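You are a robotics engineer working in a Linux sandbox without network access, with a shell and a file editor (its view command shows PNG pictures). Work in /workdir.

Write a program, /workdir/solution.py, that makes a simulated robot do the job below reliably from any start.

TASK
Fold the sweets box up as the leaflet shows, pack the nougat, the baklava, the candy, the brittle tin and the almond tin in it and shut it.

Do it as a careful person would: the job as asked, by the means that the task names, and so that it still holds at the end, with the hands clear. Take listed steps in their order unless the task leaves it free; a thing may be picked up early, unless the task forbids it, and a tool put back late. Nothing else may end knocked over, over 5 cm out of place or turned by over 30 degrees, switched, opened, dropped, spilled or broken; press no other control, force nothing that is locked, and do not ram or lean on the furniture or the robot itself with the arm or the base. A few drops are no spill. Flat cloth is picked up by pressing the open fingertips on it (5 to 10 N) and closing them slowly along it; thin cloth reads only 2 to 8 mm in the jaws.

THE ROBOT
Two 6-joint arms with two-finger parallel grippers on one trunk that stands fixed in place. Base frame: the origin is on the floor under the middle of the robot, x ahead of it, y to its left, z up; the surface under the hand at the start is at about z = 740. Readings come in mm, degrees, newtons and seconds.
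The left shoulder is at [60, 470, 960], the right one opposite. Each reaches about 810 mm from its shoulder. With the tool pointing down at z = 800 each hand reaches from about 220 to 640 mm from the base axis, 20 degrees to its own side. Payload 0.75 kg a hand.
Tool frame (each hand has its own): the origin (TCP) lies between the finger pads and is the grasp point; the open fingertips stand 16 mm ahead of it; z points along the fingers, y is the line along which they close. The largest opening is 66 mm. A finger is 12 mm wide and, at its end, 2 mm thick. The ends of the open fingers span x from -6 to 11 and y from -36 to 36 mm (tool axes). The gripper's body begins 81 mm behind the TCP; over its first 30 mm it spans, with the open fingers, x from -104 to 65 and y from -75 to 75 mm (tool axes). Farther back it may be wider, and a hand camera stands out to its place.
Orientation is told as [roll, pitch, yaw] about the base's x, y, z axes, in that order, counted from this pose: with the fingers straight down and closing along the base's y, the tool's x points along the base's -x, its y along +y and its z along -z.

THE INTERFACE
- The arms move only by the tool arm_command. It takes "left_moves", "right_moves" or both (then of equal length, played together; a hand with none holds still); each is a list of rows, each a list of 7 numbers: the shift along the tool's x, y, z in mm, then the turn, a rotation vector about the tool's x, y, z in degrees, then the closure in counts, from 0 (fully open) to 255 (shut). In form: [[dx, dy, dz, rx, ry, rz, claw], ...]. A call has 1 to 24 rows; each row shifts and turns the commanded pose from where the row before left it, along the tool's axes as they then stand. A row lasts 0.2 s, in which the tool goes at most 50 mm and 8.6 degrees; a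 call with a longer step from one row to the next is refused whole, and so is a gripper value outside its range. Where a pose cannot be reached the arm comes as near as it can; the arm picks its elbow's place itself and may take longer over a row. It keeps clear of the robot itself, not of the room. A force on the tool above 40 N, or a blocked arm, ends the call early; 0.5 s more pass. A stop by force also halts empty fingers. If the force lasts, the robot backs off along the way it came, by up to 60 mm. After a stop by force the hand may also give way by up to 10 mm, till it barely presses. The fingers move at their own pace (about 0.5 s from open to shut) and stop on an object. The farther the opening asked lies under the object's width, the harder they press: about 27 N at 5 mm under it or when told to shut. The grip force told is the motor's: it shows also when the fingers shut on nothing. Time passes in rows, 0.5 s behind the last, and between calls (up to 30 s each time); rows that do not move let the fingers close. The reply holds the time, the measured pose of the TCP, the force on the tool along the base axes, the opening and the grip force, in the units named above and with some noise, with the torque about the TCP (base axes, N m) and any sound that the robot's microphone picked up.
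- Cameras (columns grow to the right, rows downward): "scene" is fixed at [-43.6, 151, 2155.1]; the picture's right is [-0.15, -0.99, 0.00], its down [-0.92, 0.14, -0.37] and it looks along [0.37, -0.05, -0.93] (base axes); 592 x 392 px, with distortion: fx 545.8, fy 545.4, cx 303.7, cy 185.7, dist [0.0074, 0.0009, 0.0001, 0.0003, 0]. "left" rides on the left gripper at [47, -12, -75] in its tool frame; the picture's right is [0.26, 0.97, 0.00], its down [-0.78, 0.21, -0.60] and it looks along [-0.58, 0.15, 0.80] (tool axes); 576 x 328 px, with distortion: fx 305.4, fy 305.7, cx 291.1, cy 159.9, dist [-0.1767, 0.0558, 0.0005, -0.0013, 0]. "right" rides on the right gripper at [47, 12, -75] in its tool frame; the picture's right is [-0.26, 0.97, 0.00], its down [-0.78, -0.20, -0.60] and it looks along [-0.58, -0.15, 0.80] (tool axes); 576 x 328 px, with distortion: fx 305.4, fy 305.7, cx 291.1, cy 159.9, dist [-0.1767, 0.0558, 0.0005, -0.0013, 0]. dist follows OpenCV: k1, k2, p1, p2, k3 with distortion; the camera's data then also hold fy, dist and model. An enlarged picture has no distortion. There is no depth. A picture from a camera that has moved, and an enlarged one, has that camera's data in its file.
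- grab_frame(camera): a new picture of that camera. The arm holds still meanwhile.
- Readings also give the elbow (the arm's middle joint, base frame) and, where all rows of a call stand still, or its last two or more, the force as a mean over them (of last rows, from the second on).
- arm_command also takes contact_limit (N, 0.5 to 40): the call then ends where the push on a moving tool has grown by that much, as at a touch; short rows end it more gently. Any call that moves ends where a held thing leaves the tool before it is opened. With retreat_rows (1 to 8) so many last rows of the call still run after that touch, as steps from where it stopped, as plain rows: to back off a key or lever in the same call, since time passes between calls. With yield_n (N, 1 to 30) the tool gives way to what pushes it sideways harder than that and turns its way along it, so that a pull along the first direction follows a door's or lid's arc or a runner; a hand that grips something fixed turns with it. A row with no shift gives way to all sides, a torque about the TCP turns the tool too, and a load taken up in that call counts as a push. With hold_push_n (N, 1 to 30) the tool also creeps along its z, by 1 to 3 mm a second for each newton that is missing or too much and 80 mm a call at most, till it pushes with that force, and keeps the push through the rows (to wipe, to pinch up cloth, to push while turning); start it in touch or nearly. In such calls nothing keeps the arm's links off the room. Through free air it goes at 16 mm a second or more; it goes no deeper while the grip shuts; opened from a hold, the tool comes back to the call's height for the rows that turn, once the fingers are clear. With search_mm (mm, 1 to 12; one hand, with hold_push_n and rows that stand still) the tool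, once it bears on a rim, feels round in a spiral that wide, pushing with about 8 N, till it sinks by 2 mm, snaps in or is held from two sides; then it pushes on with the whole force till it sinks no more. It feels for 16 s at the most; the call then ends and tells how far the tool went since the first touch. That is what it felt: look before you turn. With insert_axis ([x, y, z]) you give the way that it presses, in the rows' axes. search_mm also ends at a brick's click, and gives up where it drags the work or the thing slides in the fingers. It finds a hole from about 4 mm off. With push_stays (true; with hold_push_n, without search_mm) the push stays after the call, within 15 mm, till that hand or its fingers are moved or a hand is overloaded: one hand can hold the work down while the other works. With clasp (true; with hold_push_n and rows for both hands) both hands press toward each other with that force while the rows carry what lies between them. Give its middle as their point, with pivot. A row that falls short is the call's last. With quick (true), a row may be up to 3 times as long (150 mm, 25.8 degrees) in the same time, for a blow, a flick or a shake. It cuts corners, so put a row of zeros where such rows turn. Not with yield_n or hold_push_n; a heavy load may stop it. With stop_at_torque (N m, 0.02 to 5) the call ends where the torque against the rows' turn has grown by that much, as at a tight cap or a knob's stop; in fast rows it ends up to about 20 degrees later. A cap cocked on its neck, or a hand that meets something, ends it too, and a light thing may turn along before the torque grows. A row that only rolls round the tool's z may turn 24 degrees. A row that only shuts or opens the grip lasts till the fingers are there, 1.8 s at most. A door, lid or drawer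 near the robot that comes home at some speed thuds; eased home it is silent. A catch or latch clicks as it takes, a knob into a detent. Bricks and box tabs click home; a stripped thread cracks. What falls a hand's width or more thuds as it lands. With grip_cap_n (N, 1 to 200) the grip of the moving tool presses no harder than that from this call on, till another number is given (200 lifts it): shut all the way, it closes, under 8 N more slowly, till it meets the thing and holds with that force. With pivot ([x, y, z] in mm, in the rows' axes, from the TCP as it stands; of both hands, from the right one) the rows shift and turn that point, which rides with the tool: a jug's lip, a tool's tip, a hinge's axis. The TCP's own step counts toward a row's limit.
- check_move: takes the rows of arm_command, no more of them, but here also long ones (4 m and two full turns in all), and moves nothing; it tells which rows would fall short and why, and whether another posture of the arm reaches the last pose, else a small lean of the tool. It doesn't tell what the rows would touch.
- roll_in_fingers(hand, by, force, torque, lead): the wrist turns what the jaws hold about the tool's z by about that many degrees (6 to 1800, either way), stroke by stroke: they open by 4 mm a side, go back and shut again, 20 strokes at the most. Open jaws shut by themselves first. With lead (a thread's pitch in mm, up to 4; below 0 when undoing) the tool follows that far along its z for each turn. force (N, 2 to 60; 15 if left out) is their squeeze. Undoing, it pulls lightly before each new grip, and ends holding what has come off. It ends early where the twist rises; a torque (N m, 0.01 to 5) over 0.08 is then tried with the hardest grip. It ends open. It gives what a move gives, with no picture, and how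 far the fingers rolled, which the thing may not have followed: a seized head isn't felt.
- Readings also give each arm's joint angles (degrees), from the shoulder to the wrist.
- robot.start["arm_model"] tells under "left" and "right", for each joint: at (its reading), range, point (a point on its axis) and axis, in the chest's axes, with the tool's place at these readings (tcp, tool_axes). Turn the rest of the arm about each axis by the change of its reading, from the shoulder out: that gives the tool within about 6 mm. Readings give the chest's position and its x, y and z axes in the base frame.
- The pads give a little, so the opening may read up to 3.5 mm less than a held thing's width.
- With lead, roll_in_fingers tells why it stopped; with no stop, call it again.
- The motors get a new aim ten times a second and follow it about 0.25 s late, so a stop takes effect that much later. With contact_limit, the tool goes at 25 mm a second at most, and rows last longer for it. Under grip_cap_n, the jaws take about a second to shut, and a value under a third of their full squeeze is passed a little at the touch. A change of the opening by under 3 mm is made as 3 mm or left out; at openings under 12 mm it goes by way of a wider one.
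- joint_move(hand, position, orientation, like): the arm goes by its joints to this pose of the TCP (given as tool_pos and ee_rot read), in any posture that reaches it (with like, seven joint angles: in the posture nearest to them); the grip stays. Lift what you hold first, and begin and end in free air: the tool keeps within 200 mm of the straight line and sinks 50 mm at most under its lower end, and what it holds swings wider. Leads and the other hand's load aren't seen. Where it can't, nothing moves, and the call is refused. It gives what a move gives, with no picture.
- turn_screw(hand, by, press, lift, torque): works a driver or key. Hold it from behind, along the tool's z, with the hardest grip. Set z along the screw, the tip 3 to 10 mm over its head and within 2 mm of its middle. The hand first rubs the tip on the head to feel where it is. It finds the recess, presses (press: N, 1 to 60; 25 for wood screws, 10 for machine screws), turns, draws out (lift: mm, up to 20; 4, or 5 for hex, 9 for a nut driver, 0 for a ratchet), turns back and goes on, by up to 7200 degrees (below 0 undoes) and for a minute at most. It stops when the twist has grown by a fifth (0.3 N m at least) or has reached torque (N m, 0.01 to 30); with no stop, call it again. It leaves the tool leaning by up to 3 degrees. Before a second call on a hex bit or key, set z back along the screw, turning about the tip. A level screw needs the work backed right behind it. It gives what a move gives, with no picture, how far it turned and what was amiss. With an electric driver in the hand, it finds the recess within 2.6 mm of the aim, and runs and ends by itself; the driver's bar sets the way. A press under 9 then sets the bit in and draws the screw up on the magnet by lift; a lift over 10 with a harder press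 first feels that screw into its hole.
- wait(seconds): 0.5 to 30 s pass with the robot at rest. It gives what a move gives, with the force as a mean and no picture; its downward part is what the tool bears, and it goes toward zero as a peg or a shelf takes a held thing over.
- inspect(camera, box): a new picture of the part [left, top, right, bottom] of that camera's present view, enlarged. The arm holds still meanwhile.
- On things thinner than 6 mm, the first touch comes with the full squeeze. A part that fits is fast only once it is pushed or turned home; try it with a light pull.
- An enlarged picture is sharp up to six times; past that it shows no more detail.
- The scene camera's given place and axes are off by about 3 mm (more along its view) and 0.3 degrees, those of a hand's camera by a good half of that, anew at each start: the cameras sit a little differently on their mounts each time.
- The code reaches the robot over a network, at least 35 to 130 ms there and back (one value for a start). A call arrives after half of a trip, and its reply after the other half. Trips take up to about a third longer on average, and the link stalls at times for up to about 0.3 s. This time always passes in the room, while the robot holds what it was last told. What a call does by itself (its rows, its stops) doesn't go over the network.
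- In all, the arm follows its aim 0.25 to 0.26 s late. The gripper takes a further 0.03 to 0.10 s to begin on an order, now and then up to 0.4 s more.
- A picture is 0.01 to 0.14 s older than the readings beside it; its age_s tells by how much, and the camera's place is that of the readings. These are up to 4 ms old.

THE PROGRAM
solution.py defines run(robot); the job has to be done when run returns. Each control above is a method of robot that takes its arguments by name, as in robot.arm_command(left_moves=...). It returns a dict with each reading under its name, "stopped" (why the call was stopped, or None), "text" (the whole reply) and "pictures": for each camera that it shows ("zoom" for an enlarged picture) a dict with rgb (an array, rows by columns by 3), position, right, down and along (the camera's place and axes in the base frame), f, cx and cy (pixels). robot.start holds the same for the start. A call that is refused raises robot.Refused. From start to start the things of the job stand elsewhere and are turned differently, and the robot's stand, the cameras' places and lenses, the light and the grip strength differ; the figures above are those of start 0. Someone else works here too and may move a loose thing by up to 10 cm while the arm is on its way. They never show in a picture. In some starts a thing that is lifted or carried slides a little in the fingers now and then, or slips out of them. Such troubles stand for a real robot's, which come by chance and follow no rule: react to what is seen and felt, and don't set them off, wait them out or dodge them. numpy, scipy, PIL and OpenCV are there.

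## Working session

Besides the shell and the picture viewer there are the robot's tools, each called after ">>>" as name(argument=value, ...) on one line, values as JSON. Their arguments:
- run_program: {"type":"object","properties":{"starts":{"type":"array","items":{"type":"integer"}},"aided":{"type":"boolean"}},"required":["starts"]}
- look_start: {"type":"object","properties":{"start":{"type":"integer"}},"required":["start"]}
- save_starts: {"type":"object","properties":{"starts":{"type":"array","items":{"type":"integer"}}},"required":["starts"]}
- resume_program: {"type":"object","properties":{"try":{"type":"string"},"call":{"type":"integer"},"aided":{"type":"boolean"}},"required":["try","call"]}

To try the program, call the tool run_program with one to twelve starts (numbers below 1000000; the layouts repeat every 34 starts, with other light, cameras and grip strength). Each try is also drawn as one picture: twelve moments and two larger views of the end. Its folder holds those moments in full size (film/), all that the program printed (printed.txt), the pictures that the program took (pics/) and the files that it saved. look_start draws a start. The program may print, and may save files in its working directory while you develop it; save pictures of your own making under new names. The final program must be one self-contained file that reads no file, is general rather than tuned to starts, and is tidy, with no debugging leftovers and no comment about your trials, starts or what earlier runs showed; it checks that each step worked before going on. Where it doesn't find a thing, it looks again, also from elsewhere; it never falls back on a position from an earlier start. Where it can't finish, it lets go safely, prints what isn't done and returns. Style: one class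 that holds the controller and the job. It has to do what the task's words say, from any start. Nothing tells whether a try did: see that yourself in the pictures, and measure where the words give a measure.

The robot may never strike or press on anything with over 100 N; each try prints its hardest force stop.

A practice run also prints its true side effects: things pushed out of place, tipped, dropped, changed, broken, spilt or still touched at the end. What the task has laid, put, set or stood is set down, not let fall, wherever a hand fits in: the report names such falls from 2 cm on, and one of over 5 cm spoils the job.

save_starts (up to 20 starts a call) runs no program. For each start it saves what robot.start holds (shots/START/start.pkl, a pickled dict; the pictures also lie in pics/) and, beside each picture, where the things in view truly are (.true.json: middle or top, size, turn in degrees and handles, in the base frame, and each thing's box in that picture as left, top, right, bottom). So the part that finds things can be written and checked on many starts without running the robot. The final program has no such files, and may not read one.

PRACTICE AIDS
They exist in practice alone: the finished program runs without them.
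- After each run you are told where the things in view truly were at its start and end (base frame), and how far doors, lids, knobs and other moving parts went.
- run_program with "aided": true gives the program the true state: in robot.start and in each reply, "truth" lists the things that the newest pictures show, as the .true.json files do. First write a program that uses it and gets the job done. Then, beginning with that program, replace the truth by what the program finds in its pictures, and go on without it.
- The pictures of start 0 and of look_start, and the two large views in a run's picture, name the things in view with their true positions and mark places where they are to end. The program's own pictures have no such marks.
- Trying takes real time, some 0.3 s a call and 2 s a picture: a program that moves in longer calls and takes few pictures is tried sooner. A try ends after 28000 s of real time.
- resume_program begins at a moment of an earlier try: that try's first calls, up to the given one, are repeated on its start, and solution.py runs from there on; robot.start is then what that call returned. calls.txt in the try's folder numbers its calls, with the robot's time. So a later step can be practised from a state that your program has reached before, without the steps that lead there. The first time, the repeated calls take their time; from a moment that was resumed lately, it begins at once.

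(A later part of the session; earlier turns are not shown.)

```bash
cd /workdir; sed -n 860,1250p solution.py
```

```text
                          for name, F in panel_frames(folds).items()])

    def balance(self, views):
        """Learn from views of the flat blank what colour the card has in each camera."""
        face = carry(self.box(), [(x, y, CARD) for x in range(-60, 61, 20) for y in range(-180, 321, 20)])
        for name in self.white:
            colours = np.vstack([view["rgb"][tuple(np.int32(pixels[seen]).T[::-1])] for view in views
                                 if view["name"] == name for pixels, seen in [project(view, self.camera(view), face)]])
            colours = colours[(colours[:, 2] > 0.7 * colours[:, 0]) & (colours[:, 0] > 100)]
            if len(colours) > 20:
                self.white[name] = np.percentile(colours, 60, axis=0)

    def prepare(self, view):
        """Add to a view its camera, its colours against those of the card, and where fingers hide the scene."""
        colour = cv2.GaussianBlur(view["rgb"].astype(np.float32), (0, 0), 0.6) + 1
        view["camera"] = self.camera(view)
        colour /= self.white[view["name"]]
        red, green, blue = np.moveaxis(colour, 2, 0)
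        dark = np.uint8((colour.max(2) < 0.36) & (blue > 0.8 * red))
        hidden = cv2.dilate(cv2.erode(dark, np.ones((6, 6), np.uint8)), np.ones((13, 13), np.uint8))
        card = np.clip(np.minimum(green / red - 0.77, 1.2 - green / red) / 0.1, 0, 1)
        view.update(tone=colour @ np.float32((0.1, 0.4, 0.5)), card=card * np.clip((green - 0.12) / 0.15, 0, 1),
                    clear=1.0 - hidden, hsv=cv2.cvtColor(colour * CARD_TINT, cv2.COLOR_RGB2HSV))
        return view

    @staticmethod
    def shown(view, frames):
        """The edges that a view should show: their points on the blank, pixels, directions off the card, weights."""
        eye, R = view["camera"][:3, 3], frames[OWNER, :3, :3]
        side = np.sign(((eye - frames[:, :3, 3]) * frames[:, :3, 2]).sum(1))[:, None]
        faces, lift = frames[:, :3, 2] * side, UP * CARD / 2 * side[OWNER]
        points = placed(frames, slice(None), POINTS + UP * CARD / 2)
        ray = (points - eye) / np.linalg.norm(points - eye, axis=1, keepdims=True)
        out = np.einsum("nij,nj->ni", R, NORMALS)
        along = np.cross(R[:, :, 2], out)
        aside = np.cross(along, ray) * -side[OWNER]
        aside /= np.linalg.norm(aside, axis=1, keepdims=True)
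        behind, panel = first_hit(frames, eye, points + 3.5 * aside)
        steep, cut_face = -(faces[OWNER] * ray).sum(1), CUT * np.clip(-3 * (faces[OWNER] * aside).sum(1) - 0.6, 0, 1)
        flush = ((faces[panel] * faces[OWNER]).sum(1) > 0.9) & (behind * steep < 6)
        bare, over_card = np.isinf(behind), np.isfinite(behind) & (behind > 3) & ~flush
        weight = np.r_[(bare + 0.7 * over_card) * np.clip(8 * steep - 0.4, 0, 1), 0.7 * over_card * cut_face]
        keep = np.flatnonzero(weight > 0)
        index, sense = keep % len(OWNER), np.where(keep < len(OWNER), 1, -1)[:, None]
        local = POINTS[index] + UP * CARD / 2 + lift[index] * sense
        points = placed(frames, index, local)
        (pixels, ahead), (seen, _) = project(view, view["camera"], np.stack([points, points + along[index]]))
        across = (ahead - pixels)[:, ::-1] * (-1, 1) * side[OWNER[index]] * sense
        length = np.linalg.norm(across, axis=1) + 1e-9
        return [part[seen] for part in (index, local, pixels, across / length[:, None], weight[keep] * length)]

    @staticmethod
    def edginess(view, pixels, across, span):
        """How sharply card ends at the pixels, and whether they are in plain sight."""
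        def read(key, steps):
            at = np.float32(pixels + steps * span * across).reshape(-1, len(across), 2)
            return cv2.remap(view[key], at, None, cv2.INTER_LINEAR, borderMode=cv2.BORDER_REPLICATE)

        far_in, inner, outer, far_out = (read("tone", k) for k in (-3, -1, 1, 3))
        drop = inner - outer
        slope = np.minimum(abs(far_in - inner), abs(outer - far_out))
        strength = (np.maximum(drop, -0.5 * drop) - slope) / (0.4 + 0.6 * np.maximum(inner, outer))
        return np.maximum(strength, 0) * read("card", -1.5), read("clear", 0)

    def likeness(self, views, folds):
        """For each panel, how well it explains the views at these angles, and how much of it they should show."""
        frames, total = frames_at(self.place, folds), np.zeros((2, len(PANELS)))
        for view in views:
            index, _, pixels, across, weight = self.shown(view, frames)
            if len(index):
                strength, clear = (part[0] for part in self.edginess(view, pixels, across, 1.5))
                shares = np.tanh(strength / 0.2), 1
                total += [np.bincount(OWNER[index], weight * clear * share, len(PANELS)) for share in shares]
        return total

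    def shift_box(self, views, reach, step, turns):
        """Search round the box's place for where its edges fit best."""
        grid, best = np.arange(-reach, reach + 0.1, step), (-np.inf, None)
        shifts = np.array([(x, y, 0) for x, y in product(grid, grid)])
        for angle in turns:
            place, score = self.place + (0, 0, angle), -np.linalg.norm(shifts, axis=1) / 20
            frames = frames_at(place, self.folds)
            for view in views:
                index, local, _, across, weight = (part[::2] for part in self.shown(view, frames))
                if len(index):
                    pixels, seen = project(view, view["camera"], placed(frames, index, local) + shifts[:, None])
                    strength, clear = self.edginess(view, pixels, across, max(1.5, 0.55 * step))
                    score = score + (weight * clear * seen * (np.tanh(strength / 0.3) - 0.2)).sum(1)
            best = max(best, (score.max(), place + shifts[score.argmax()]), key=lambda b: b[0])
        self.place = best[1]

    def try_angles(self, views, options):
        """Take the best of the options, each a change to the angles of some panels."""
        def merit(option):
            found, expected = self.likeness(views, {**self.folds, **option}).sum(1)
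            return found - 0.35 * expected - min(12, sum(abs(a - self.folds[n]) for n, a in option.items()) / 2)

        self.folds.update(max([{}] + options, key=merit))

    def locked(self):
        return self.folds["front"] > 84 and self.folds["rim"] + self.folds["inner"] > 165

    def loose(self):
        """The panels whose angles are open: all but those that the locked front wall holds."""
        return [name for name in list(PANELS)[1:] if name == "front" or not (name in LOCKED and self.locked())]

    def refine(self, views, reach):
        """Fit place and angles to the edges within reach pixels."""
        names = [name for name in self.loose() if self.folds[name] or self.folds[PANELS[name][0]]]
        offsets, matches = np.arange(-reach, reach + 0.1, 0.5), []
        for view in views:
            index, local, pixels, across, weight = self.shown(view, frames_at(self.place, self.folds))
            if len(index):
                strength, clear = self.edginess(view, pixels + offsets[:, None, None] * across, across, 1.0)
                likely = strength * np.exp(-(offsets / reach) ** 2 / 2)[:, None]
                i, k = np.arange(len(index)), likely[1:-1].argmax(0) + 1
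                a, b, c = strength[k - 1, i], strength[k, i], strength[k + 1, i]
                at = offsets[k] + 0.5 * np.clip(0.5 * (a - c) / np.minimum(a - 2 * b + c, -1e-4), -1, 1)
                weight *= clear.min(0) * np.clip((b - 0.04) / 0.2, 0, 1) * (b >= np.maximum(a, c))
                matches.append((view, index, local, pixels + at[:, None] * across, across, np.sqrt(weight)))
        start = np.r_[self.place, [self.folds[name] for name in names], np.zeros(3 * len(matches))]
        scale = np.r_[10, 10, 5, np.full(len(names), 1.0), np.tile((0.04, 0.04, 0.1), len(matches))]

        def misfit(x):
            parts, frames = [(x - start) / scale], frames_at(x[:3], {**self.folds, **dict(zip(names, x[3:]))})
            for match, (*tilt, bloom) in zip(matches, x[3 + len(names):].reshape(-1, 3)):
                view, index, local, pixels, across, weight = match
                seen = project(view, view["camera"] @ frame(spin((*tilt, 0))), placed(frames, index, local))[0]
                miss = ((seen - pixels) * across).sum(1) + bloom
                parts.append(weight * miss / (1 + (3 * miss / reach) ** 2) ** 0.35)
            return np.concatenate(parts)

        x = least_squares(misfit, start, x_scale=scale, max_nfev=6).x
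        self.place, self.folds = x[:3], {**self.folds, **dict(zip(names, x[3:]))}

    def options(self, name):
        """The angles at which a panel, with those that hang on it, may be found."""
        if name == "front":
            return [{"front": a, "rim": b / 8, "inner": b} for a in range(0, 96, 4) for b in range(0, 130, 4)]
        if name == "back":
            return [{"back": a, "lid": b - a} for a in range(0, 100, 4) for b in np.arange(a - 9, a + 100, 1.5)]
        if name[0] == "side" and self.folds["front ear", name[1]] < 15:
            return [{name: a, ("front ear", name[1]): b, ("back ear", name[1]): b}
                    for a in range(0, 112, 2) for b in (0, -12, -24)]
        if name == "inner" and self.folds["front"] > 20:
            return [{"rim": a, "inner": b} for a in range(0, 96, 8) for b in range(0, 140, 4)]
        return [{name: a} for a in range(-64 * ("ear" in name[0]), 126, 2)]

    def track(self, views, moved):
        """Bring place and angles up to date with the views; tells the share of the outline that fits."""
        self.shift_box(views, 6, 1.5, np.arange(-2, 2.1, 0.5))
        for name in set(moved) & set(self.loose()):
            self.try_angles(views, self.options(name))
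        for reach in (5, 3):
            self.refine(views, reach)
        for number, name in enumerate(PANELS):
            found, expected = self.likeness(views, self.folds)[:, number]
            if name in self.loose() and name != "rim" and found < 0.55 * expected - 5:
                self.try_angles(views, self.options(name) if name != "lid" else self.options("back"))
        for reach in (4, 2.5):
            self.refine(views, reach)
        found, expected = self.likeness(views, self.folds).sum(1)
        return found / (expected + 1)

    def observe(self, moved=()):
        """Look at the box from four sides, and bring its place, its angles and the sweets' places up to date."""
        before, packed = self.place, [name for name, place in self.sweets.items() if self.in_box(place)]
        for enough in (0.42, 0.36, 0.3):
            points, views = np.r_[self.corners(self.folds), self.corners({})], []
            for go in (self.come_clear, self.step_aside):
                go()
                views += [self.prepare(self.close_up(hand, points)) for hand in HANDS]
            if self.locate(views, moved, enough):
                break
            moved = self.loose()
        else:
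            raise Failed("the box cannot be made out")
        for name, last in self.sweets.items():
            place, miss = self.sight(views, name, 140)
            if miss < 1.9 and np.linalg.norm((place - last)[:2]) > 20:
                self.sweets[name] = place
            elif name in packed:
                self.sweets[name] = self.carried(last, before, self.place)

    def locate(self, views, moved, enough):
        """Find the box near its last place or else farther off; tells whether enough of its outline fits."""
        place, folds = self.place, self.folds
        best = (enough, place, folds)
        for reach, step, turns, doubt in ((15, 2.5, range(-5, 6), 0), (130, 6, range(-44, 45, 4), 0.07)):
            if best[0] < 0.5:
                self.place, self.folds = place, dict(folds)
                self.shift_box(views, reach, step, turns)
                share = self.track(views, moved) - doubt
                best = max(best, (share, self.place, self.folds), key=lambda b: b[0])
        share, self.place, self.folds = best
        return share > enough

    def lies_flat(self, hand):
        """Whether a hand's camera shows the box on the table near its last place."""
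        views, place = [self.prepare(self.close_up(hand, self.corners({})))], self.place
        self.shift_box(views, 24, 3, np.arange(-8, 8.1, 1))
        self.shift_box(views, 2, 1, (-0.5, 0, 0.5))
        found, expected = self.likeness(views, self.folds).sum(1)
        if found < 0.33 * expected:
            self.place = place
        return found >= 0.33 * expected

    # ------------------------------------------------------------------ planning

    def whim(self, tries=0):
        """A random share of a choice's worth, so that what has failed is tried in another way."""
        return self.random.normal(0, min(3, self.troubles + tries))

    def standing(self, folds, skip=()):
        """The panels that are off the table, as blocks (map from the base frame, low corner, high corner)."""
        found = []
        for name, F in panel_frames(folds).items():
            outline = np.array(PANELS[name][3], float)
            if name not in skip and carry(F, np.c_[outline, 0 * outline[:, 0]])[:, 2].max() > 4:
                found.append((inverse(self.box() @ F), np.r_[outline.min(0), 0], np.r_[outline.max(0), CARD]))
        return found

    def lying(self, skip=None):
        """The sweets as blocks."""
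        return [(inverse(on_table(place, self.level(name, place))), size * (-0.5, -0.5, -1), size * (0.5, 0.5, 1))
                for name, place in self.sweets.items() if name != skip for size in [np.array(SWEETS[name].size)]]

    def room(self, balls, blocks, touching=()):
        """Least gap from a hand to table, trunk, easel and blocks; the fingers may touch the last named."""
        centre, radius, depth = balls[:, :3], balls[:, 3], balls[:, 4]
        weight = np.maximum(1, 70 / (depth + 20))
        gaps = [(centre[:, 2] - radius - TABLE - CARD)[depth > 40], trunk_gap(balls) + 10]
        for group, part in (([*blocks, *self.fixtures], depth > 0), (touching, depth > 70)):
            for F, low, high in group:
                p = carry(F, centre)
                gaps.append(((np.linalg.norm(p - np.clip(p, low, high), axis=1) - radius) * weight)[part])
        return min(gap.min() for gap in gaps)

    def slack(self, hand, poses, forces=(0, 0, 0)):
        """How far the joints keep from their limits, and the arm from the trunk, while the fingertips push."""
        q = np.array([self.solve(hand, M) for M in poses])
        if abs(np.diff(q, axis=0, prepend=q[:1])).max() > 100 or (q > JOINT_HIGH).any() or (q < JOINT_LOW).any():
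            return -1.0
        if np.any(forces):
            forces = np.broadcast_to(forces, (len(q), 3))
            q = np.r_[q, q + [joint_loads(hand, *pair)[1] / SERVO for pair in zip(q, forces)]]
        low, high = (q - JOINT_LOW) * (1, 1, 1, 1, 0.4, 0.5), (JOINT_HIGH - q) * (1, 1, 1, 1, 1, 0.5)
        tips = [arm_chain(hand, a)[0] @ frame(p=TIP) for a in q]
        near = [hand_balls(hand, M, OPEN) for M in tips if M[0, 3] < 380]
        return min(low.min(), high.min(), *(trunk_gap(balls)[0] / 2 for balls in near))

    @staticmethod
    def tips_at(point, R):
        """Pose with orientation R whose fingertips' lower edge is at a point."""
        return frame(R, point) @ frame(p=(4.5 * np.sign(R[2, 0]) * (abs(R[2, 0]) > 0.1), 0, 0))

    def tips_on(self, spot, R):
        return self.tips_at(carry(self.box(), spot), R)

    def holds(self, hand, spots, scenes, force, rolls=(0, 180)):
        """Ways to press the fingertips on one of the spots, as (room, worth, pose, opening, balls), best first."""
        found = []
        for (spot, worth), heading, tilt, roll in product(spots, range(-110, 31, 20), (0, 15, 25, 35, 45), rolls):
            M = self.tips_on(spot, lean(heading * SIDE[hand], tilt, roll))
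            slack = self.slack(hand, [M], force)
            if slack > 2 and self.margin(hand, self.back_off(M, 65)) > 2:
                for opening in (OPEN, 40) if spot[2] == CARD else (0,):
                    balls = hand_balls(hand, M, opening)
                    room = min(self.room(balls[balls[:, 4] > 15], scene) for scene in scenes)
                    balls = np.r_[balls, hand_balls(hand, self.back_off(M, 65), opening)[2 * len(FINGER):]]
                    found.append((min(slack * 2, room, 18), worth - tilt / 15 + opening / 15, M, opening, balls))
        return sorted(found, key=lambda o: -o[0] - o[1])

    @staticmethod
    def pair(works, holds):
        """The way to work and the way to hold that suit each other best, as (merit, room, work, hold)."""
        best = (-np.inf, -np.inf, None, None)
        for work, hold in product(works, holds):
            if min(work[0], hold[0]) + work[1] + hold[1] > best[0]:
                room = min(work[0], hold[0], room_between(work[-1], hold[-1]) - 10)
                best = max(best, (room + work[1] + hold[1], room, work, hold), key=lambda b: b[0])
        return best

    def approach(self, hand, step):
        """Where a hand comes down for a step, as far off the panel as the trunk allows, and what slack it lacks."""
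        for clear in np.linspace(step.clear, min(step.clear, 7), 3):
            wide = frame(p=-clear * unit(step.force * (1, 1, 0))) @ step.pose
            lack = max(0, 5 - self.slack(hand, [wide, self.back_off(wide, 25)]))
            if not lack:
                break
        return wide, lack

    def plan(self, courses, marks, spots, moving, hidden=()):
        """Choose among (hand, worth, course) and among the spots where the other hand may hold the card."""
        family = set(moving) | {n for n in PANELS if PANELS[n][0] in moving}
        others, choices = self.standing(self.folds, family | set(hidden)) + self.lying(), []
        own = [self.standing({**self.folds, **courses[0][2](u).folds}, set(PANELS) - family) for u in marks]
        for hand in sorted({c[0] for c in courses}):
            works = []
            for _, worth, course in (c for c in courses if c[0] == hand):
                steps = [course(u) for u in marks]
                slack = self.slack(hand, [s.pose for s in steps], [1.5 * s.force for s in steps])
                wide, lack = self.approach(hand, steps[0])
                worth, above = worth - 2 * lack, self.back_off(wide, 120)
                if slack > 2 and self.margin(hand, above) > 2:
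                    balls = [hand_balls(hand, step.pose, step.opening) for step in steps]
                    room = min(self.room(b, others, o) for b, o in zip(balls, own))
                    balls.append(hand_balls(hand, above, steps[0].opening)[2 * len(FINGER):])
                    works.append((min(2 * slack, room, 18), worth + self.whim(), hand, course, np.vstack(balls)))
            holds = self.holds(OTHER[hand], spots, [others + o for o in own], -21 * UP)
            choices.append(self.pair(sorted(works, key=lambda o: -o[0] - o[1]), holds))
        _, room, work, hold = max(choices, key=lambda c: c[0])
        if room < -2:
            raise Failed(f"there is no room for both hands at the {title(moving[0])}")
        return work[2], work[3], hold[2], hold[3]

    # ------------------------------------------------------------------ working on the card

    def press_down(self, hand, M, opening, force):
        """Put the fingertips on the card and keep them pressed."""
        self.travel(hand, self.back_off(M, 65), opening)
        self.move(hand, frame(p=6 * UP) @ M, step=12)
        self.bear_down(hand, M, opening, force)

    def bear_down(self, hand, M, opening, force):
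        """From just above M, feel for the card and press on it with a force."""
        push = np.r_[force, 0][:4]
        self.settle(hand)
        self.follow(**{hand: self.line(hand, [M], step=3) + [(M, opening, (0, 0, -6, push[3]))]})
        self.goal[hand] = M = self.pose(hand)
        self.follow(**{hand: [(M, opening, push * (k, k, k, 1)) for k in (0.6, 0.85, 1)]})
        short = -push[2] - self.reply[hand + "_contact_force"][2]
        if abs(short) > 3:
            self.follow(**{hand: [(M, opening, push - (0, 0, np.clip(0.8 * short, -6, 3), 0))]})

    def let_up(self, hand):
        M = self.goal[hand]
        path = [(M, self.opening(hand), self.push[hand] * k) for k in (0.6, 0.3, 0)]
        self.follow(**{hand: path + self.line(hand, [frame(p=8 * UP) @ M, self.back_off(M, 70)], step=15)})

    def play(self, hand, steps, gain=1.0, grip=None):
        path = [(s.pose, s.opening, (*(gain * s.force), s.finger * s.opening / 2)) for s in steps]
        self.follow(grip, **{hand: path})

    def engage(self, hand, step, hold, spread, opening=0):
        """Hold the card down with the other hand and bring the working one to its first step."""
        push, wide = unit(step.force * (1, 1, 0)), self.approach(hand, step)[0]
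        self.travel(hand, self.back_off(wide, 120), max(opening, step.opening))
        self.press_down(OTHER[hand], hold, spread, -2 * push - 21 * UP)
        self.move(hand, self.back_off(wide, 55 if opening else 25), step=20)
        self.settle(hand, 2)
        self.move(hand, wide, step=8)
        self.settle(hand, 1.5)
        self.move(hand, step.pose, step=4, opening=step.opening)

    def steer(self, hand, course, start, goal, stride=12, short=1, stop=np.inf):
        """Push along a course, by as much force as it takes to keep up; tells how far it got, and the gain."""
        marks = np.arange(start, goal + 20.0)
        track = np.array([carry(s.pose, (0, s.finger * s.opening / 2, 0)) for s in map(course, marks)])
        at, gain, finger = start, 1.0, course(start).finger
        for _ in range(40):
            aim = min(goal + 1, at + stride)
            self.play(hand, [course((at + aim) / 2), course(aim)], gain)
            miss = np.linalg.norm(track - carry(self.pose(hand), (0, finger * self.width(hand) / 2, 0)), axis=1)
            at = marks[miss.argmin()]
            gain = max(0.4, gain + 0.04 * (aim - at))
            if at >= goal - short or gain > (1.5 if at > stop else 2.6) or miss.min() > 9:
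                break
        return at, gain

    def ease(self, hand, course, at, gain):
        """Let a bent panel spring back gently, and take both hands off."""
        rest = 0.65 * (at - 17)
        self.folds.update(course(rest + 5).folds)
        self.follow(**{hand: [(s.pose, s.opening, (*(max(0, 0.7 * gain * (u - rest) / (at - rest)) * s.force), 0))
                              for u in np.linspace(at, rest - 6, 10) for s in [course(u)]]})
        self.move(hand, opening=min(OPEN, self.opening(hand) + 12))
        self.move(hand, self.goal[hand] @ frame(p=(0, 0, -45)), self.back_off(self.goal[hand], 85), step=15)
        self.let_up(OTHER[hand])

    def tow(self, hand, places):
        """Poses of a hand whose fingertips stay on one spot of the card while it passes through the places."""
        things = self.lying() + self.standing(self.folds)

        def track(option, chosen=places):
            return [self.tips_at(carry(on_table(p), (*option[:2], CARD)), lean(*option[2:])) for p in chosen]

        def merit(option):
            poses = track(option, places[[0, -1]])
            slack = self.slack(hand, poses, -11 * UP)
            room = self.room(hand_balls(hand, poses[0], 40), things) if slack > 0 else -99
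```

```bash
cd /workdir; sed -n 1250,1650p solution.py
```

```text
            room = self.room(hand_balls(hand, poses[0], 40), things) if slack > 0 else -99
            return min(2 * slack, room, 14) - option[3] / 2 - abs(option[0]) / 30 + abs(option[1] - 75) / 30

        front = (-85, -55) if self.folds["front ear", 1] < 20 else (-25, -10)
        spots = front if hand == self.front_hand() else (205, 235)
        return track(max(product((-50, -20, 0, 20, 50), spots, SIDE[hand] * np.arange(-120, 1, 30), (0, 5, 15, 30),
                                 (0, 180)), key=merit))

    def drag(self, goal):
        """Slide the box to a place, with fingertips pressed on its floor and, while that lies flat, on its lid."""
        places = np.linspace(self.place, goal, int(max(abs(goal - self.place) * (1, 1, 2.5)) / 5) + 2)
        hands = HANDS if self.folds["back"] + self.folds["lid"] < 10 else [self.front_hand()]
        tracks = {hand: self.tow(hand, places) for hand in hands}
        for hand in hands:
            self.travel(hand, self.back_off(tracks[hand][0], 65), 40)
        self.follow(**{h: self.line(h, [frame(p=10 * UP) @ tracks[h][0]], step=12) for h in hands})
        self.follow(**{h: self.line(h, tracks[h][:1], step=4) + [(tracks[h][0], 40, -10 * UP)] * 2 for h in hands})
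        pull = {h: 4 * unit(tracks[h][-1][:3, 3] - tracks[h][0][:3, 3]) - 10 * UP for h in hands}
        self.follow(**{h: [(M, 40, pull[h]) for M in tracks[h][1:]] for h in hands})
        self.place = np.array(goal, float)
        self.follow(**{h: [(self.pose(h), 40, -k * UP) for k in (8, 4)]
                       + [(frame(p=z * UP) @ self.pose(h), 40, (0, 0, 0)) for z in (5, 20, 45, 70)] for h in hands})

    def crease(self, name, along):
        """Frame of a crease on the table: x runs out over the flat panel, y along the crease."""
        _, point, axis, _ = PANELS[name]
        axis = np.r_[axis, 0.0]
        return self.box() @ frame(np.c_[np.cross(UP, axis), -axis, UP], np.r_[point, 0] + along * abs(axis))

    @staticmethod
    def pinch_pose(C, tilt, finger, x, z, angle, width):
        """Pose with the inner fingertip at x, z by a crease, rolled inward by angle."""
        R = turn(1, -angle) @ turn(0, tilt) @ axes(-UP, (finger, 0, 0))
        return C @ frame(R, (x, 0, z + 4.5 * abs(sin(tilt)))) @ frame(p=(0, finger * width / 2, 0))

    def pinch(self, name, height, middle, trim, roll=42, press=21, inset=4):
        """Start a fold: one fingertip pins the crease, the other takes the edge, and the hand rolls inward."""
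        width = height * cos(self.folds[name]) + inset
        level, wide = trim - np.degrees(np.arctan2(2.6, width)), width + 5
        blocks = self.standing(self.folds, [name] + [n for n in PANELS if PANELS[n][0] == name]) + self.lying()
        other = {h: self.balls(OTHER[h]) for h in HANDS}

        def merit(option):
            hand, along, tilt, finger = option
            poses = [self.pinch_pose(self.crease(name, middle + along), tilt, finger, -inset, z, a, width)
                     for z, a in ((60, 0), (CARD, 0), (CARD, roll / 2), (CARD, roll))]
            slack = self.slack(hand, poses, -press * UP)
            balls = [hand_balls(hand, M, wide) for M in poses] if slack > 0 else []
            room = min([min(self.room(b, blocks), room_between(b, other[hand])) for b in balls] or [-99])
            return min(2 * slack, room, 16) - abs(tilt) / 4 - abs(along) / 15 + slack / 20

        best = max(product(HANDS, (-25, 0, 25), range(-30, 31, 10), (1, -1)), key=lambda o: merit(o) + self.whim())
        if merit(best) < -8:
            raise Failed(f"there is no room to pinch the {title(name)}")
        hand, along, tilt, finger = best
        C = self.crease(name, middle + along)
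        pose = partial(self.pinch_pose, C, tilt, finger)
        self.travel(hand, pose(-inset, 25, level, wide), wide)
        self.move(hand, pose(-inset, 9, level, wide), step=8)
        self.bear_down(hand, pose(-inset, CARD, level, wide), wide, (0, 0, -press, -0.4 * finger * width))
        x, _, z = carry(inverse(C) @ self.pose(hand), (0, -finger * wide / 2, 0)) - 4.5 * abs(sin(tilt)) * UP
        force = self.push[hand][2] * UP - 5 * C[:3, 0]
        self.move(hand, pose(x, z, level, width), force=(*force, -finger * width / 2), opening=height - 12, grip=16,
                  rest=4)
        width = self.width(hand)
        x = carry(inverse(C) @ self.pose(hand), (0, -finger * width / 2, 0))[0]
        if width < height * cos(self.folds[name]) - 4:
            raise Failed(f"the fingers slid on the {title(name)}")
        self.goal[hand] = pose(x, z, level, width)
        force += UP * np.clip(np.linalg.norm(self.reply[hand + "_contact_force"]) - 26, 0, 5)
        self.move(hand, pose(x, z, level + roll, width), force=(*force, -finger * width / 2), step=6, rest=1)
        if self.width(hand) > height - 9:
            self.call("wait", seconds=7)
            self.folds[name] = 25.0
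        x = carry(inverse(C) @ self.pose(hand), (0, -finger * self.width(hand) / 2, 0))[0]
        self.move(hand, force=(0, 0, -press / 3, -finger * width / 2), rest=1)
        self.move(hand, pose(x, z, level + roll - 7, OPEN), force=(0, 0, -press / 3, -finger * OPEN / 2),
                  opening=OPEN, rest=1)
        self.lift_off(hand, C, [pose(x - 2, z + up, level + roll / 3, OPEN) for up in (6, 60)])

    def lift_off(self, hand, C, poses):
        """Lift a hand from the crease C; if the blank sticks to a fingertip, put it back and hold it down."""
        other, down = OTHER[hand], frame(p=2 * UP) @ self.goal[hand]
        self.move(hand, *poses, grip=200)
        if self.lies_flat(other):
            return
        self.move(hand, poses[0], down, step=10)
        spots = [(carry(inverse(self.box()) @ C, (-d, a, CARD)).round(3), -d / 12)
                 for d in (60, 90, 120) for a in (-60, -30, 0, 30, 60)]
        holds = self.holds(other, spots, [self.standing(self.folds) + self.lying()], -21 * UP)
        balls = np.vstack([hand_balls(hand, M, OPEN) for M in (down, *poses)])
        _, room, _, hold = self.pair([(18, 0, balls)], holds)
        if room > -2:
            self.press_down(other, *hold[2:4], -21 * UP)
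        self.move(hand, *poses, step=6)
        if room > -2:
            self.let_up(other)

    @staticmethod
    def bend_step(name, height, C, out, tilt, finger, angle):
        """One finger's inner face behind a panel that stands at angle."""
        along, normal = np.array([cos(angle), 0, sin(angle)]), np.array([sin(angle), 0, -cos(angle)])
        out = np.interp(angle, (40, 100), (out, min(out, 5)))
        up = along if angle > 84 - out else np.array([sin(out + 6), 0, cos(out + 6)])
        tip = height * along + CARD / 2 * (normal + UP) - BITE * up
        tip[2] = max(tip[2], 4 + 4.5 * abs(sin(tilt)))
        opening = np.interp(angle, (30, 90), (36, 22))
        R = turn(1, out) @ turn(0, tilt) @ axes(-UP, (finger, 0, 0))
        lever = np.interp(angle, (75, 90), (height, height - BITE))
        rise = np.interp(angle, (15, 60, 90, 160), (35, 5, 0, -70))
        force = C[:3, :3] @ np.array([-cos(rise), 0, sin(rise)]) * 4.4 * height / lever / sin(angle + rise)
        return Step(C @ frame(R, tip) @ frame(p=(0, -finger * opening / 2, 0)), opening, force, finger, {name: angle})

    def bend(self, name, height, middle, goal):
        """Fold a half raised panel over to goal while the other hand holds the card down."""
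        start = self.folds[name]
        courses = [(hand, out / 4 - abs(tilt) / 10,
                    partial(self.bend_step, name, height, self.crease(name, middle + along), out, tilt, finger))
                   for hand, along, out, tilt, finger in product(
                       HANDS, (-15, 15), (5, 12, 20, 28), (-40, -30, -15, 0, 15, 30, 40), (1, -1))]
        C = inverse(self.box()) @ self.crease(name, middle)
        spots = [(carry(C, (-d, a, CARD)).round(3), -d / 12 - abs(a) / 25) for d in (85, 110) for a in (-45, 0, 45)]
        hand, course, *hold = self.plan(courses, np.linspace(start, goal, 5), spots, [name])
        self.engage(hand, course(start), *hold)
        at, gain = self.steer(hand, course, start, goal, stop=124 if name[0] == "side" else np.inf)
        self.call("wait", seconds=10)
        self.ease(hand, course, at, gain)

    def ear_step(self, name, tilted, finger, angle):
        """One finger's inner face low behind an ear that has turned by angle."""
        end = np.sign(PANELS[name][1][1])
        F = self.box() @ panel_frames({**self.folds, name: angle})[name]
        inward = unit(F[:3, 2] * (1, 1, 0))
        facing = turn(2, name[1] * end * np.interp(angle, (0, 150), (8, -12))) @ inward
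        R = axes(tilted[:, 2], -finger * facing)
        tip = carry(F, (94.5 * name[1], np.interp(angle, (60, 140), (128, 133)) * end, -0.5))
        tip[2] = TABLE + np.interp(angle, (20, 60), (17, 11))
        opening = np.interp(angle, (120, 150), (10, 8)) + 38 * max(0, tilted[:, 2] @ inward)
        return Step(frame(R, tip) @ frame(p=(0, -finger * opening / 2, 0)), opening, 1.5 * inward, finger,
                    {name: angle}, 3)

    def tuck(self, name, goal):
        """Turn an ear inward."""
        start, inward = self.folds[name], -name[1] * self.box()[:3, 0]
        away = -np.sign(PANELS[name][1][1])
        aslant = unit(inward + away * self.box()[:3, 1])
        courses = [(hand, -tilt / 4 + 40 * min(0, R[:, 2] @ inward, R[:, 2] @ aslant),
                    partial(self.ear_step, name, R, finger))
                   for hand in HANDS for heading, tilt in [(0, 0), *product((-60, -90, -120), (8, 16, 24))]
                   for R in [lean(heading * SIDE[hand], tilt)] for finger in (1, -1)]
        spots = [((0, d, CARD), -d / 12) for d in (10, 30)] if away > 0 else [(RIM, 0)]
        hand, course, *hold = self.plan(courses, np.linspace(start, goal, 5), spots, [name])
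        self.engage(hand, course(start), *hold, opening=26)
        at, gain = self.steer(hand, course, start, goal, 18)
        self.call("wait", seconds=10)
        self.ease(hand, course, at, gain)

    def roll_step(self, start, along, tilt, finger, angle):
        """The fingers behind the front wall, its rim and the inner wall, which have turned by angle in all."""
        usual = [[np.interp(u, ROLL.sum(1), column) for column in ROLL.T] for u in (sum(start), angle)]
        folds = usual[1] + np.subtract(start, usual[0]) * np.clip(1 - (angle - sum(start)) / 40, 0, 1)
        folds = dict(zip(("front", "rim", "inner"), folds))
        C = self.crease("front", along)
        F = inverse(C) @ self.box() @ panel_frames(folds)["inner"]
        tip = carry(F, (along, -141 - np.interp(angle, (120, 180, 270), (37, 35, 33)),
                        np.interp(angle, (90, 180, 220), (-3, -1, 0))))
        out = np.interp(angle, (20, 60, 180, 270), (32, 38, 38, 0))
        if angle < 60:
            under = carry(F, (along, -190, 0)) - BITE * np.array([sin(out - 20), 0, cos(out - 20)]) + (3, 0, 0)
            tip += min(1, (60 - angle) / 20) * (under - tip)
            tip[2] = max(tip[2], 4)
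        gap = np.interp(angle, (205, 245), (9, CARD / 2))
        rise = np.interp(angle, (15, 60, 105, 140, 180, 225, 270), (45, 25, 0, -45, -85, -75, -40))
        size = np.interp(angle, (15, 110, 140, 180, 225, 270), (2.5, 2.5, 4.5, 7, 6, 4))
        curled = start[1] + start[2] > CURLED
        if curled:
            share = np.clip((angle - sum(start) - 40) / 20, 0, 1)
            out, gap = out + 0.45 * (90 - folds["front"]), CARD / 2
            rise, size = share * rise, 3 + share * (size - 3)
        outside = tip @ (sin(folds["front"]), 0, -cos(folds["front"]))
        opening = min(OPEN, (gap - outside) / sin(folds["front"] + out))
        if angle < 160 and not curled:
            opening = np.interp(angle, (70, 140, 160), (0, 50, opening))
        R = turn(1, out) @ turn(0, tilt) @ axes(-UP, (-finger, 0, 0))
        force = C[:3, :3] @ np.array([-cos(rise), 0, sin(rise)]) * size
        return Step(C @ frame(R, tip) @ frame(p=(0, -finger * opening / 2, 0)), opening, force, finger, folds)

    def pressers(self, hand, balls, across=-79.5):
        """The best way for a hand to press on the rim beside the other one, as (room, pose)."""
        far = np.sign(cos(self.place[2]))
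        spots = [((x * far, across, 57), -abs(x + 55) / 15) for x in (-65, -50)]
        holds = self.holds(hand, spots, [self.lying()], -28 * UP, (90, 270))
        holds = [(room, worth + 8 * abs(M[:3, 0] @ self.box()[:3, 1]), M, b) for room, worth, M, _, b in holds]
        _, room, _, hold = self.pair([(18, 0, balls)], sorted(holds, key=lambda o: -o[0] - o[1]))
        return room, hold and hold[2]

    def roll_over(self):
        """Raise the front wall, roll the inner wall over the ears and press its tabs into their slots."""
        preset = [self.folds[name] for name in ("front", "rim", "inner")]
        start, along = sum(preset), 25 * np.sign(cos(self.place[2]))
        hand, other = self.front_hand(), OTHER[self.front_hand()]
        courses = []
        for tilt, finger in product((-20, -10, 0, 10, 20), (1, -1)):
            course = partial(self.roll_step, preset, along, tilt, finger)
            room = self.pressers(other, hand_balls(hand, course(270).pose, 10))[0]
            courses.append((hand, min(room, 12) - abs(tilt) / 3, course))
        spots = [((0, d, CARD), -d / 12) for d in (20, 40)]
        marks = [u for u in (start, 60, 105, 150, 190, 230, 270) if u >= start]
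        hand, course, *hold = self.plan(courses, marks, spots, ["front", "rim"], FRONT_EARS)
        self.engage(hand, course(start), *hold)
        if preset[1] + preset[2] <= CURLED:
            at, gain = self.steer(hand, course, start, 182, short=6)
            if at < 170:
                self.ease(hand, course, at, gain)
                return
            start = 180
        for part in np.array_split(np.linspace(start, 270, int(55 - start / 5))[1:], 3):
            self.play(hand, [course(u) for u in part])
        self.folds.update(front=90.0, rim=58.0, inner=120.0)
        self.let_up(other)
        self.latch(hand, course(270).pose)

    def squeeze_wall(self, hand, M):
        """Close the fingers on the doubled wall, ease the grip so that the tabs can sink, and feel where it stands."""
        for grip in (12, 12, 14, 14, 16, 16, 16, 16):
            self.move(hand, M, opening=0, grip=grip, rest=4)
            if self.width(hand) < 9.5:
                break
        self.move(hand, M, grip=5, rest=4)
        outer_face = carry(inverse(self.box()), self.pose(hand)[:3, 3])[1] - self.width(hand) / 2
        self.place[:2] += self.box()[:2, 1] * (outer_face + 85.1)

    def press_rim(self, hand, M, across, force):
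        """Press on the rim beside the hand that holds it at M; tells to which side the fingertips slid off, if any."""
        other = OTHER[hand]
        room, P = self.pressers(other, self.balls(hand), across)
        if room < -2:
            raise Failed("there is no room to press on the rim")
        self.press_down(other, P, 0, -13 * UP)
        for push in (19, 24, force, force, force + 2):
            _, y, z = carry(inverse(self.box()), self.pose(other)[:3, 3])
            if z < 50 or self.heard.count("click") > 1:
                break
            ramp = np.linspace(self.push[other], (0, 0, -push, 0), 5)[1:]
            self.follow(**{other: [(self.goal[other], 0, part) for part in ramp]})
            self.follow(3, **{hand: [(M, 0, (0, 0, 0))] * 6})
        self.call("wait", seconds=3)
        return np.sign(y - across) * (z < 50)

    def leave_rim(self, hand):
        """Take the other hand off the rim while this one holds the wall down, since a fingertip may stick there."""
        other = OTHER[hand]
        self.follow(**{other: [(self.goal[other], 0, self.push[other] * k) for k in (0.6, 0.3, 0)]})
        self.move(hand, self.pose(hand), opening=0, grip=18, rest=3)
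        self.follow(**{hand: [(self.goal[hand], 0, -k * UP) for k in (5, 10, 14)]})
        self.move(other, frame(p=16 * UP) @ self.goal[other], step=3)
        self.move(other, self.back_off(self.goal[other], 55), step=15)
        self.follow(**{hand: [(self.goal[hand], 0, -k * UP) for k in (8, 4, 0)]})

    def latch(self, hand, M):
        """With the doubled wall between one hand's fingers, press on its rim with the other till the tabs click."""
        other, self.heard, across = OTHER[hand], "", -79.5
        for force in (30, 32, 33, 34, 34):
            self.squeeze_wall(hand, M)
            try:
                across -= 1.5 * self.press_rim(hand, M, across, force)
            except Failed as trouble:
                print("Trouble:", trouble)
                across -= 1
            if self.pose(other)[2, 3] < TABLE + 70:
                self.leave_rim(hand)
            if self.heard.count("click") > 1:
                break
        self.folds.update(LOCKED if "click" in self.heard else {"front": 52.0, "rim": 40.0, "inner": 73.0})
        self.move(hand, opening=28, grip=200, rest=2)
        self.move(hand, M @ frame(p=(0, 0, -60)), step=15)

    def front_hand(self):
        return "right" if cos(self.place[2]) > 0 else "left"

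    def lift_step(self, name, along, out, finger, angle):
        """The fingers on a wing of the lid, which has risen by angle."""
        folds = {"back": angle, "lid": 0}
        F = self.box() @ panel_frames({**self.folds, **folds})[name]
        R = self.box()[:3, :3] @ turn(0, 0.7 * angle - out) @ axes(-UP, (finger, 0, 0))
        return Step(frame(R, carry(F, (103 * name[1], along, CARD / 2))), 26, F[:3, 1] * angle / 35, 0, folds)

    def lift_lid(self, goal=70):
        """Take the lid by a wing and raise it, so that a hand can get behind it."""
        start = self.folds["back"]
        courses = [(hand, -abs(out - 30) / 10, partial(self.lift_step, ("wing", s), along, out, finger))
                   for hand, s, along, out, finger in product(HANDS, (1, -1), (195, 215), (20, 30, 40), (1, -1))]
        spots = [((x, y, CARD), y / 10) for x in (-30, 0, 30) for y in (-20, 10)]
        hand, course, *hold = self.plan(courses, np.linspace(start, goal, 4), spots, ["back", "lid"])
        self.travel(hand, course(start).pose @ frame(p=(0, 0, -70)), 26)
        self.press_down(OTHER[hand], *hold, -21 * UP)
        self.move(hand, course(start).pose, step=12)
        self.move(hand, opening=0, grip=12, rest=5)
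        self.play(hand, [course(u)._replace(opening=0) for u in np.linspace(start, goal, 17)[1:]])
        self.call("wait", seconds=8)
        self.play(hand, [course(u)._replace(opening=0) for u in np.linspace(goal, 0.45 * goal, 9)], 0)
        self.folds.update(back=0.4 * goal, lid=0.0)
        self.move(hand, opening=26, grip=200, rest=1)
        self.move(hand, self.goal[hand] @ frame(p=(0, 0, -50)), step=15)
        self.let_up(OTHER[hand])

    def lid_step(self, R, rest, reach, angle):
        """The shut fingertips on the outside of the lid, which points angle from flat."""
        back = np.interp(angle, (sum(rest), max(112, sum(rest) + 35)), (rest[0], 90))
        folds = {"back": back, "lid": angle - back}
        F = self.box() @ panel_frames(folds)["lid"]
        along, inward = F[:3, 1], F[:3, 2]
        clear = np.degrees(np.arctan2(R[:, 2] @ inward, -R[:, 2] @ along))
        short, depth = max(0, 12 - clear), np.interp(clear, (15, 50), (BITE + 5, 158 - reach))
        tip = carry(F, (0, 292.5 - depth * cos(short), -depth * sin(short))) - inward * 4 * abs(R[:, 0] @ inward)
        return Step(frame(R, tip), 0, inward * 170 / (175 - depth), 0, folds)

    def behind_lid(self, goal, reach, hold=None):
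        """Hold the box by its rim and bring the other hand behind the lid; tells that hand and its course."""
        rest, hand = (self.folds["back"], self.folds["lid"]), OTHER[self.front_hand()]
        courses = [(hand, -abs(tilt - 45) / 5 - aside / 10,
                    partial(self.lid_step, lean(self.place[2] - 90 + aside * SIDE[hand], tilt, roll), rest, reach))
                   for tilt, aside, roll in product((30, 38, 45, 52), (0, 15, 30), (0, 90, 180, 270))]
        _, course, pose, _ = self.plan(courses, np.linspace(sum(rest), goal, 5), [(RIM, 0)], ["back", "lid"])
        first = course(sum(rest))
        wide = frame(p=-12 * unit(first.force)) @ first.pose
        self.travel(hand, wide @ frame(p=(0, 0, -45)), 0)
        self.press_down(OTHER[hand], pose if hold is None else hold, 0, -18 * UP)
        self.move(hand, wide, step=10)
        return hand, course

    def raise_back(self):
        """Stand the back wall up and let its crease set."""
        start = self.folds["back"] + self.folds["lid"]
        hand, course = self.behind_lid(118, 70)
        self.play(hand, [course(u) for u in np.linspace(start, 118, 24)])
        self.call("wait", seconds=10)
        self.play(hand, [course(u) for u in np.linspace(118, 52, 14)], 0)
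        self.folds.update(back=44.0, lid=12.0)
        self.move(hand, self.goal[hand] @ frame(p=(0, 0, -50)), step=15)
        self.let_up(OTHER[hand])

    def horn_pose(self, tilt, depth):
        """The shut fingers leaning out over the rim by tilt, with their tips depth past its inner corner."""
        R = lean(self.place[2] + 90, tilt, 180)
        return frame(R, carry(self.box(), (0, -75.5, 54))) @ frame(p=(4.5 + 0.3 * max(depth, 0), 0, depth))

    def shut(self):
        """Push the lid down, with the other hand's fingers as a shoehorn for the flap."""
        start, front = self.folds["back"] + self.folds["lid"], self.front_hand()
        hand, course = self.behind_lid(150, 95, self.tips_on(RIM, lean(self.place[2] + 90, 45, 180)))
        self.play(hand, [course(u) for u in np.linspace(start, 144, 23)])
        M = self.goal[front]
        self.follow(**{front: [(M, 0, self.push[front] * k) for k in (0.6, 0.3, 0)]
                       + self.line(front, [self.horn_pose(44, 0) @ frame(p=(3, 0, 0)), self.horn_pose(42, 6)], step=4)})
        stages = np.array([(144, 42, 6, 1, 0), (148, 38, 7, 1, 1), (152, 27, 7, 2, 3), (158, 24, 7, 3, 4),
                           (163, 28, 7, 3.5, 4), (167, 35, 6, 3.5, 4), (171, 42, 5, 3.5, 4)])
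        for a, b in zip(stages, stages[1:]):
            marks = np.linspace(a, b, 5)[1:]
            self.follow(**{front: [(self.horn_pose(*m[1:3]), 0, m[4] * self.box()[:3, 1] - 2 * UP) for m in marks],
                           hand: [(course(m[0]).pose, 0, m[3] * course(m[0]).force) for m in marks]})
        self.move(front, self.goal[front] @ frame(p=(0, 0, -12)), self.back_off(self.goal[front], 70), step=6)
        self.play(hand, [course(u) for u in np.linspace(172, 180, 6)], 3)
        self.play(hand, [course(180)] * 3, 5)
        if self.pose(hand)[2, 3] > course(177).pose[2, 3]:
            self.play(hand, [course(u) for u in np.linspace(168, 80, 22)], 0)
            self.folds.update(back=55.0, lid=45.0)
            self.move(hand, self.goal[hand] @ frame(p=(0, 0, -50)), step=15)
        else:
            self.call("wait", seconds=10)
            self.folds.update(back=89.0, lid=93.0, flap=87.0)
            self.let_up(hand)

    def seat(self):
        """Press home the doubled wall, whose tabs ride up a little while the lid is raised, and then the lid."""
        hand, R = self.front_hand(), lean(self.place[2] + 90, 0, 180)
        self.press_down(hand, frame(R, carry(self.box(), (0, -78.5, 55))), 0, -12 * UP)
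        if self.pose(hand)[2, 3] < TABLE + 51:
            raise Failed("the fingers missed the rim")
        self.follow(**{hand: [(self.goal[hand], 0, -push * UP) for push in np.linspace(14, 32, 12)]})
        self.call("wait", seconds=5)
        lid = frame(R, carry(self.box(), (0, -50, self.pose(hand)[2, 3] - TABLE - 2)))
        self.let_up(hand)
        self.move(hand, frame(p=25 * UP) @ lid)
        self.move(hand, lid, step=4)
        self.move(hand, lid, force=-4 * UP, rest=2)
        self.call("wait", seconds=15)
        self.let_up(hand)

    # ------------------------------------------------------------------ the sweets

    @staticmethod
    def tinted(view, low, high, pale, dull, glare=False):
        """The pixels of a view that lie within a range of shades; where glare is allowed for, paler ones count too."""
        hue, saturation, value = np.moveaxis(view["hsv"], 2, 0)
        vivid = (saturation > pale) & (saturation + value / 2 > dull) | glare & (saturation > 0.09) & (value > 0.85)
        return cv2.medianBlur(np.uint8(((hue - low) % 360 < high - low) & vivid & (saturation * value > 0.085)), 3)

    def beside_box(self, view):
        """The pixels of a view that are well clear of the box."""
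        frames, mask = frames_at(self.place, self.folds)[CHART[tuple(FACE.T)]], np.zeros_like(view["tone"], np.uint8)
```

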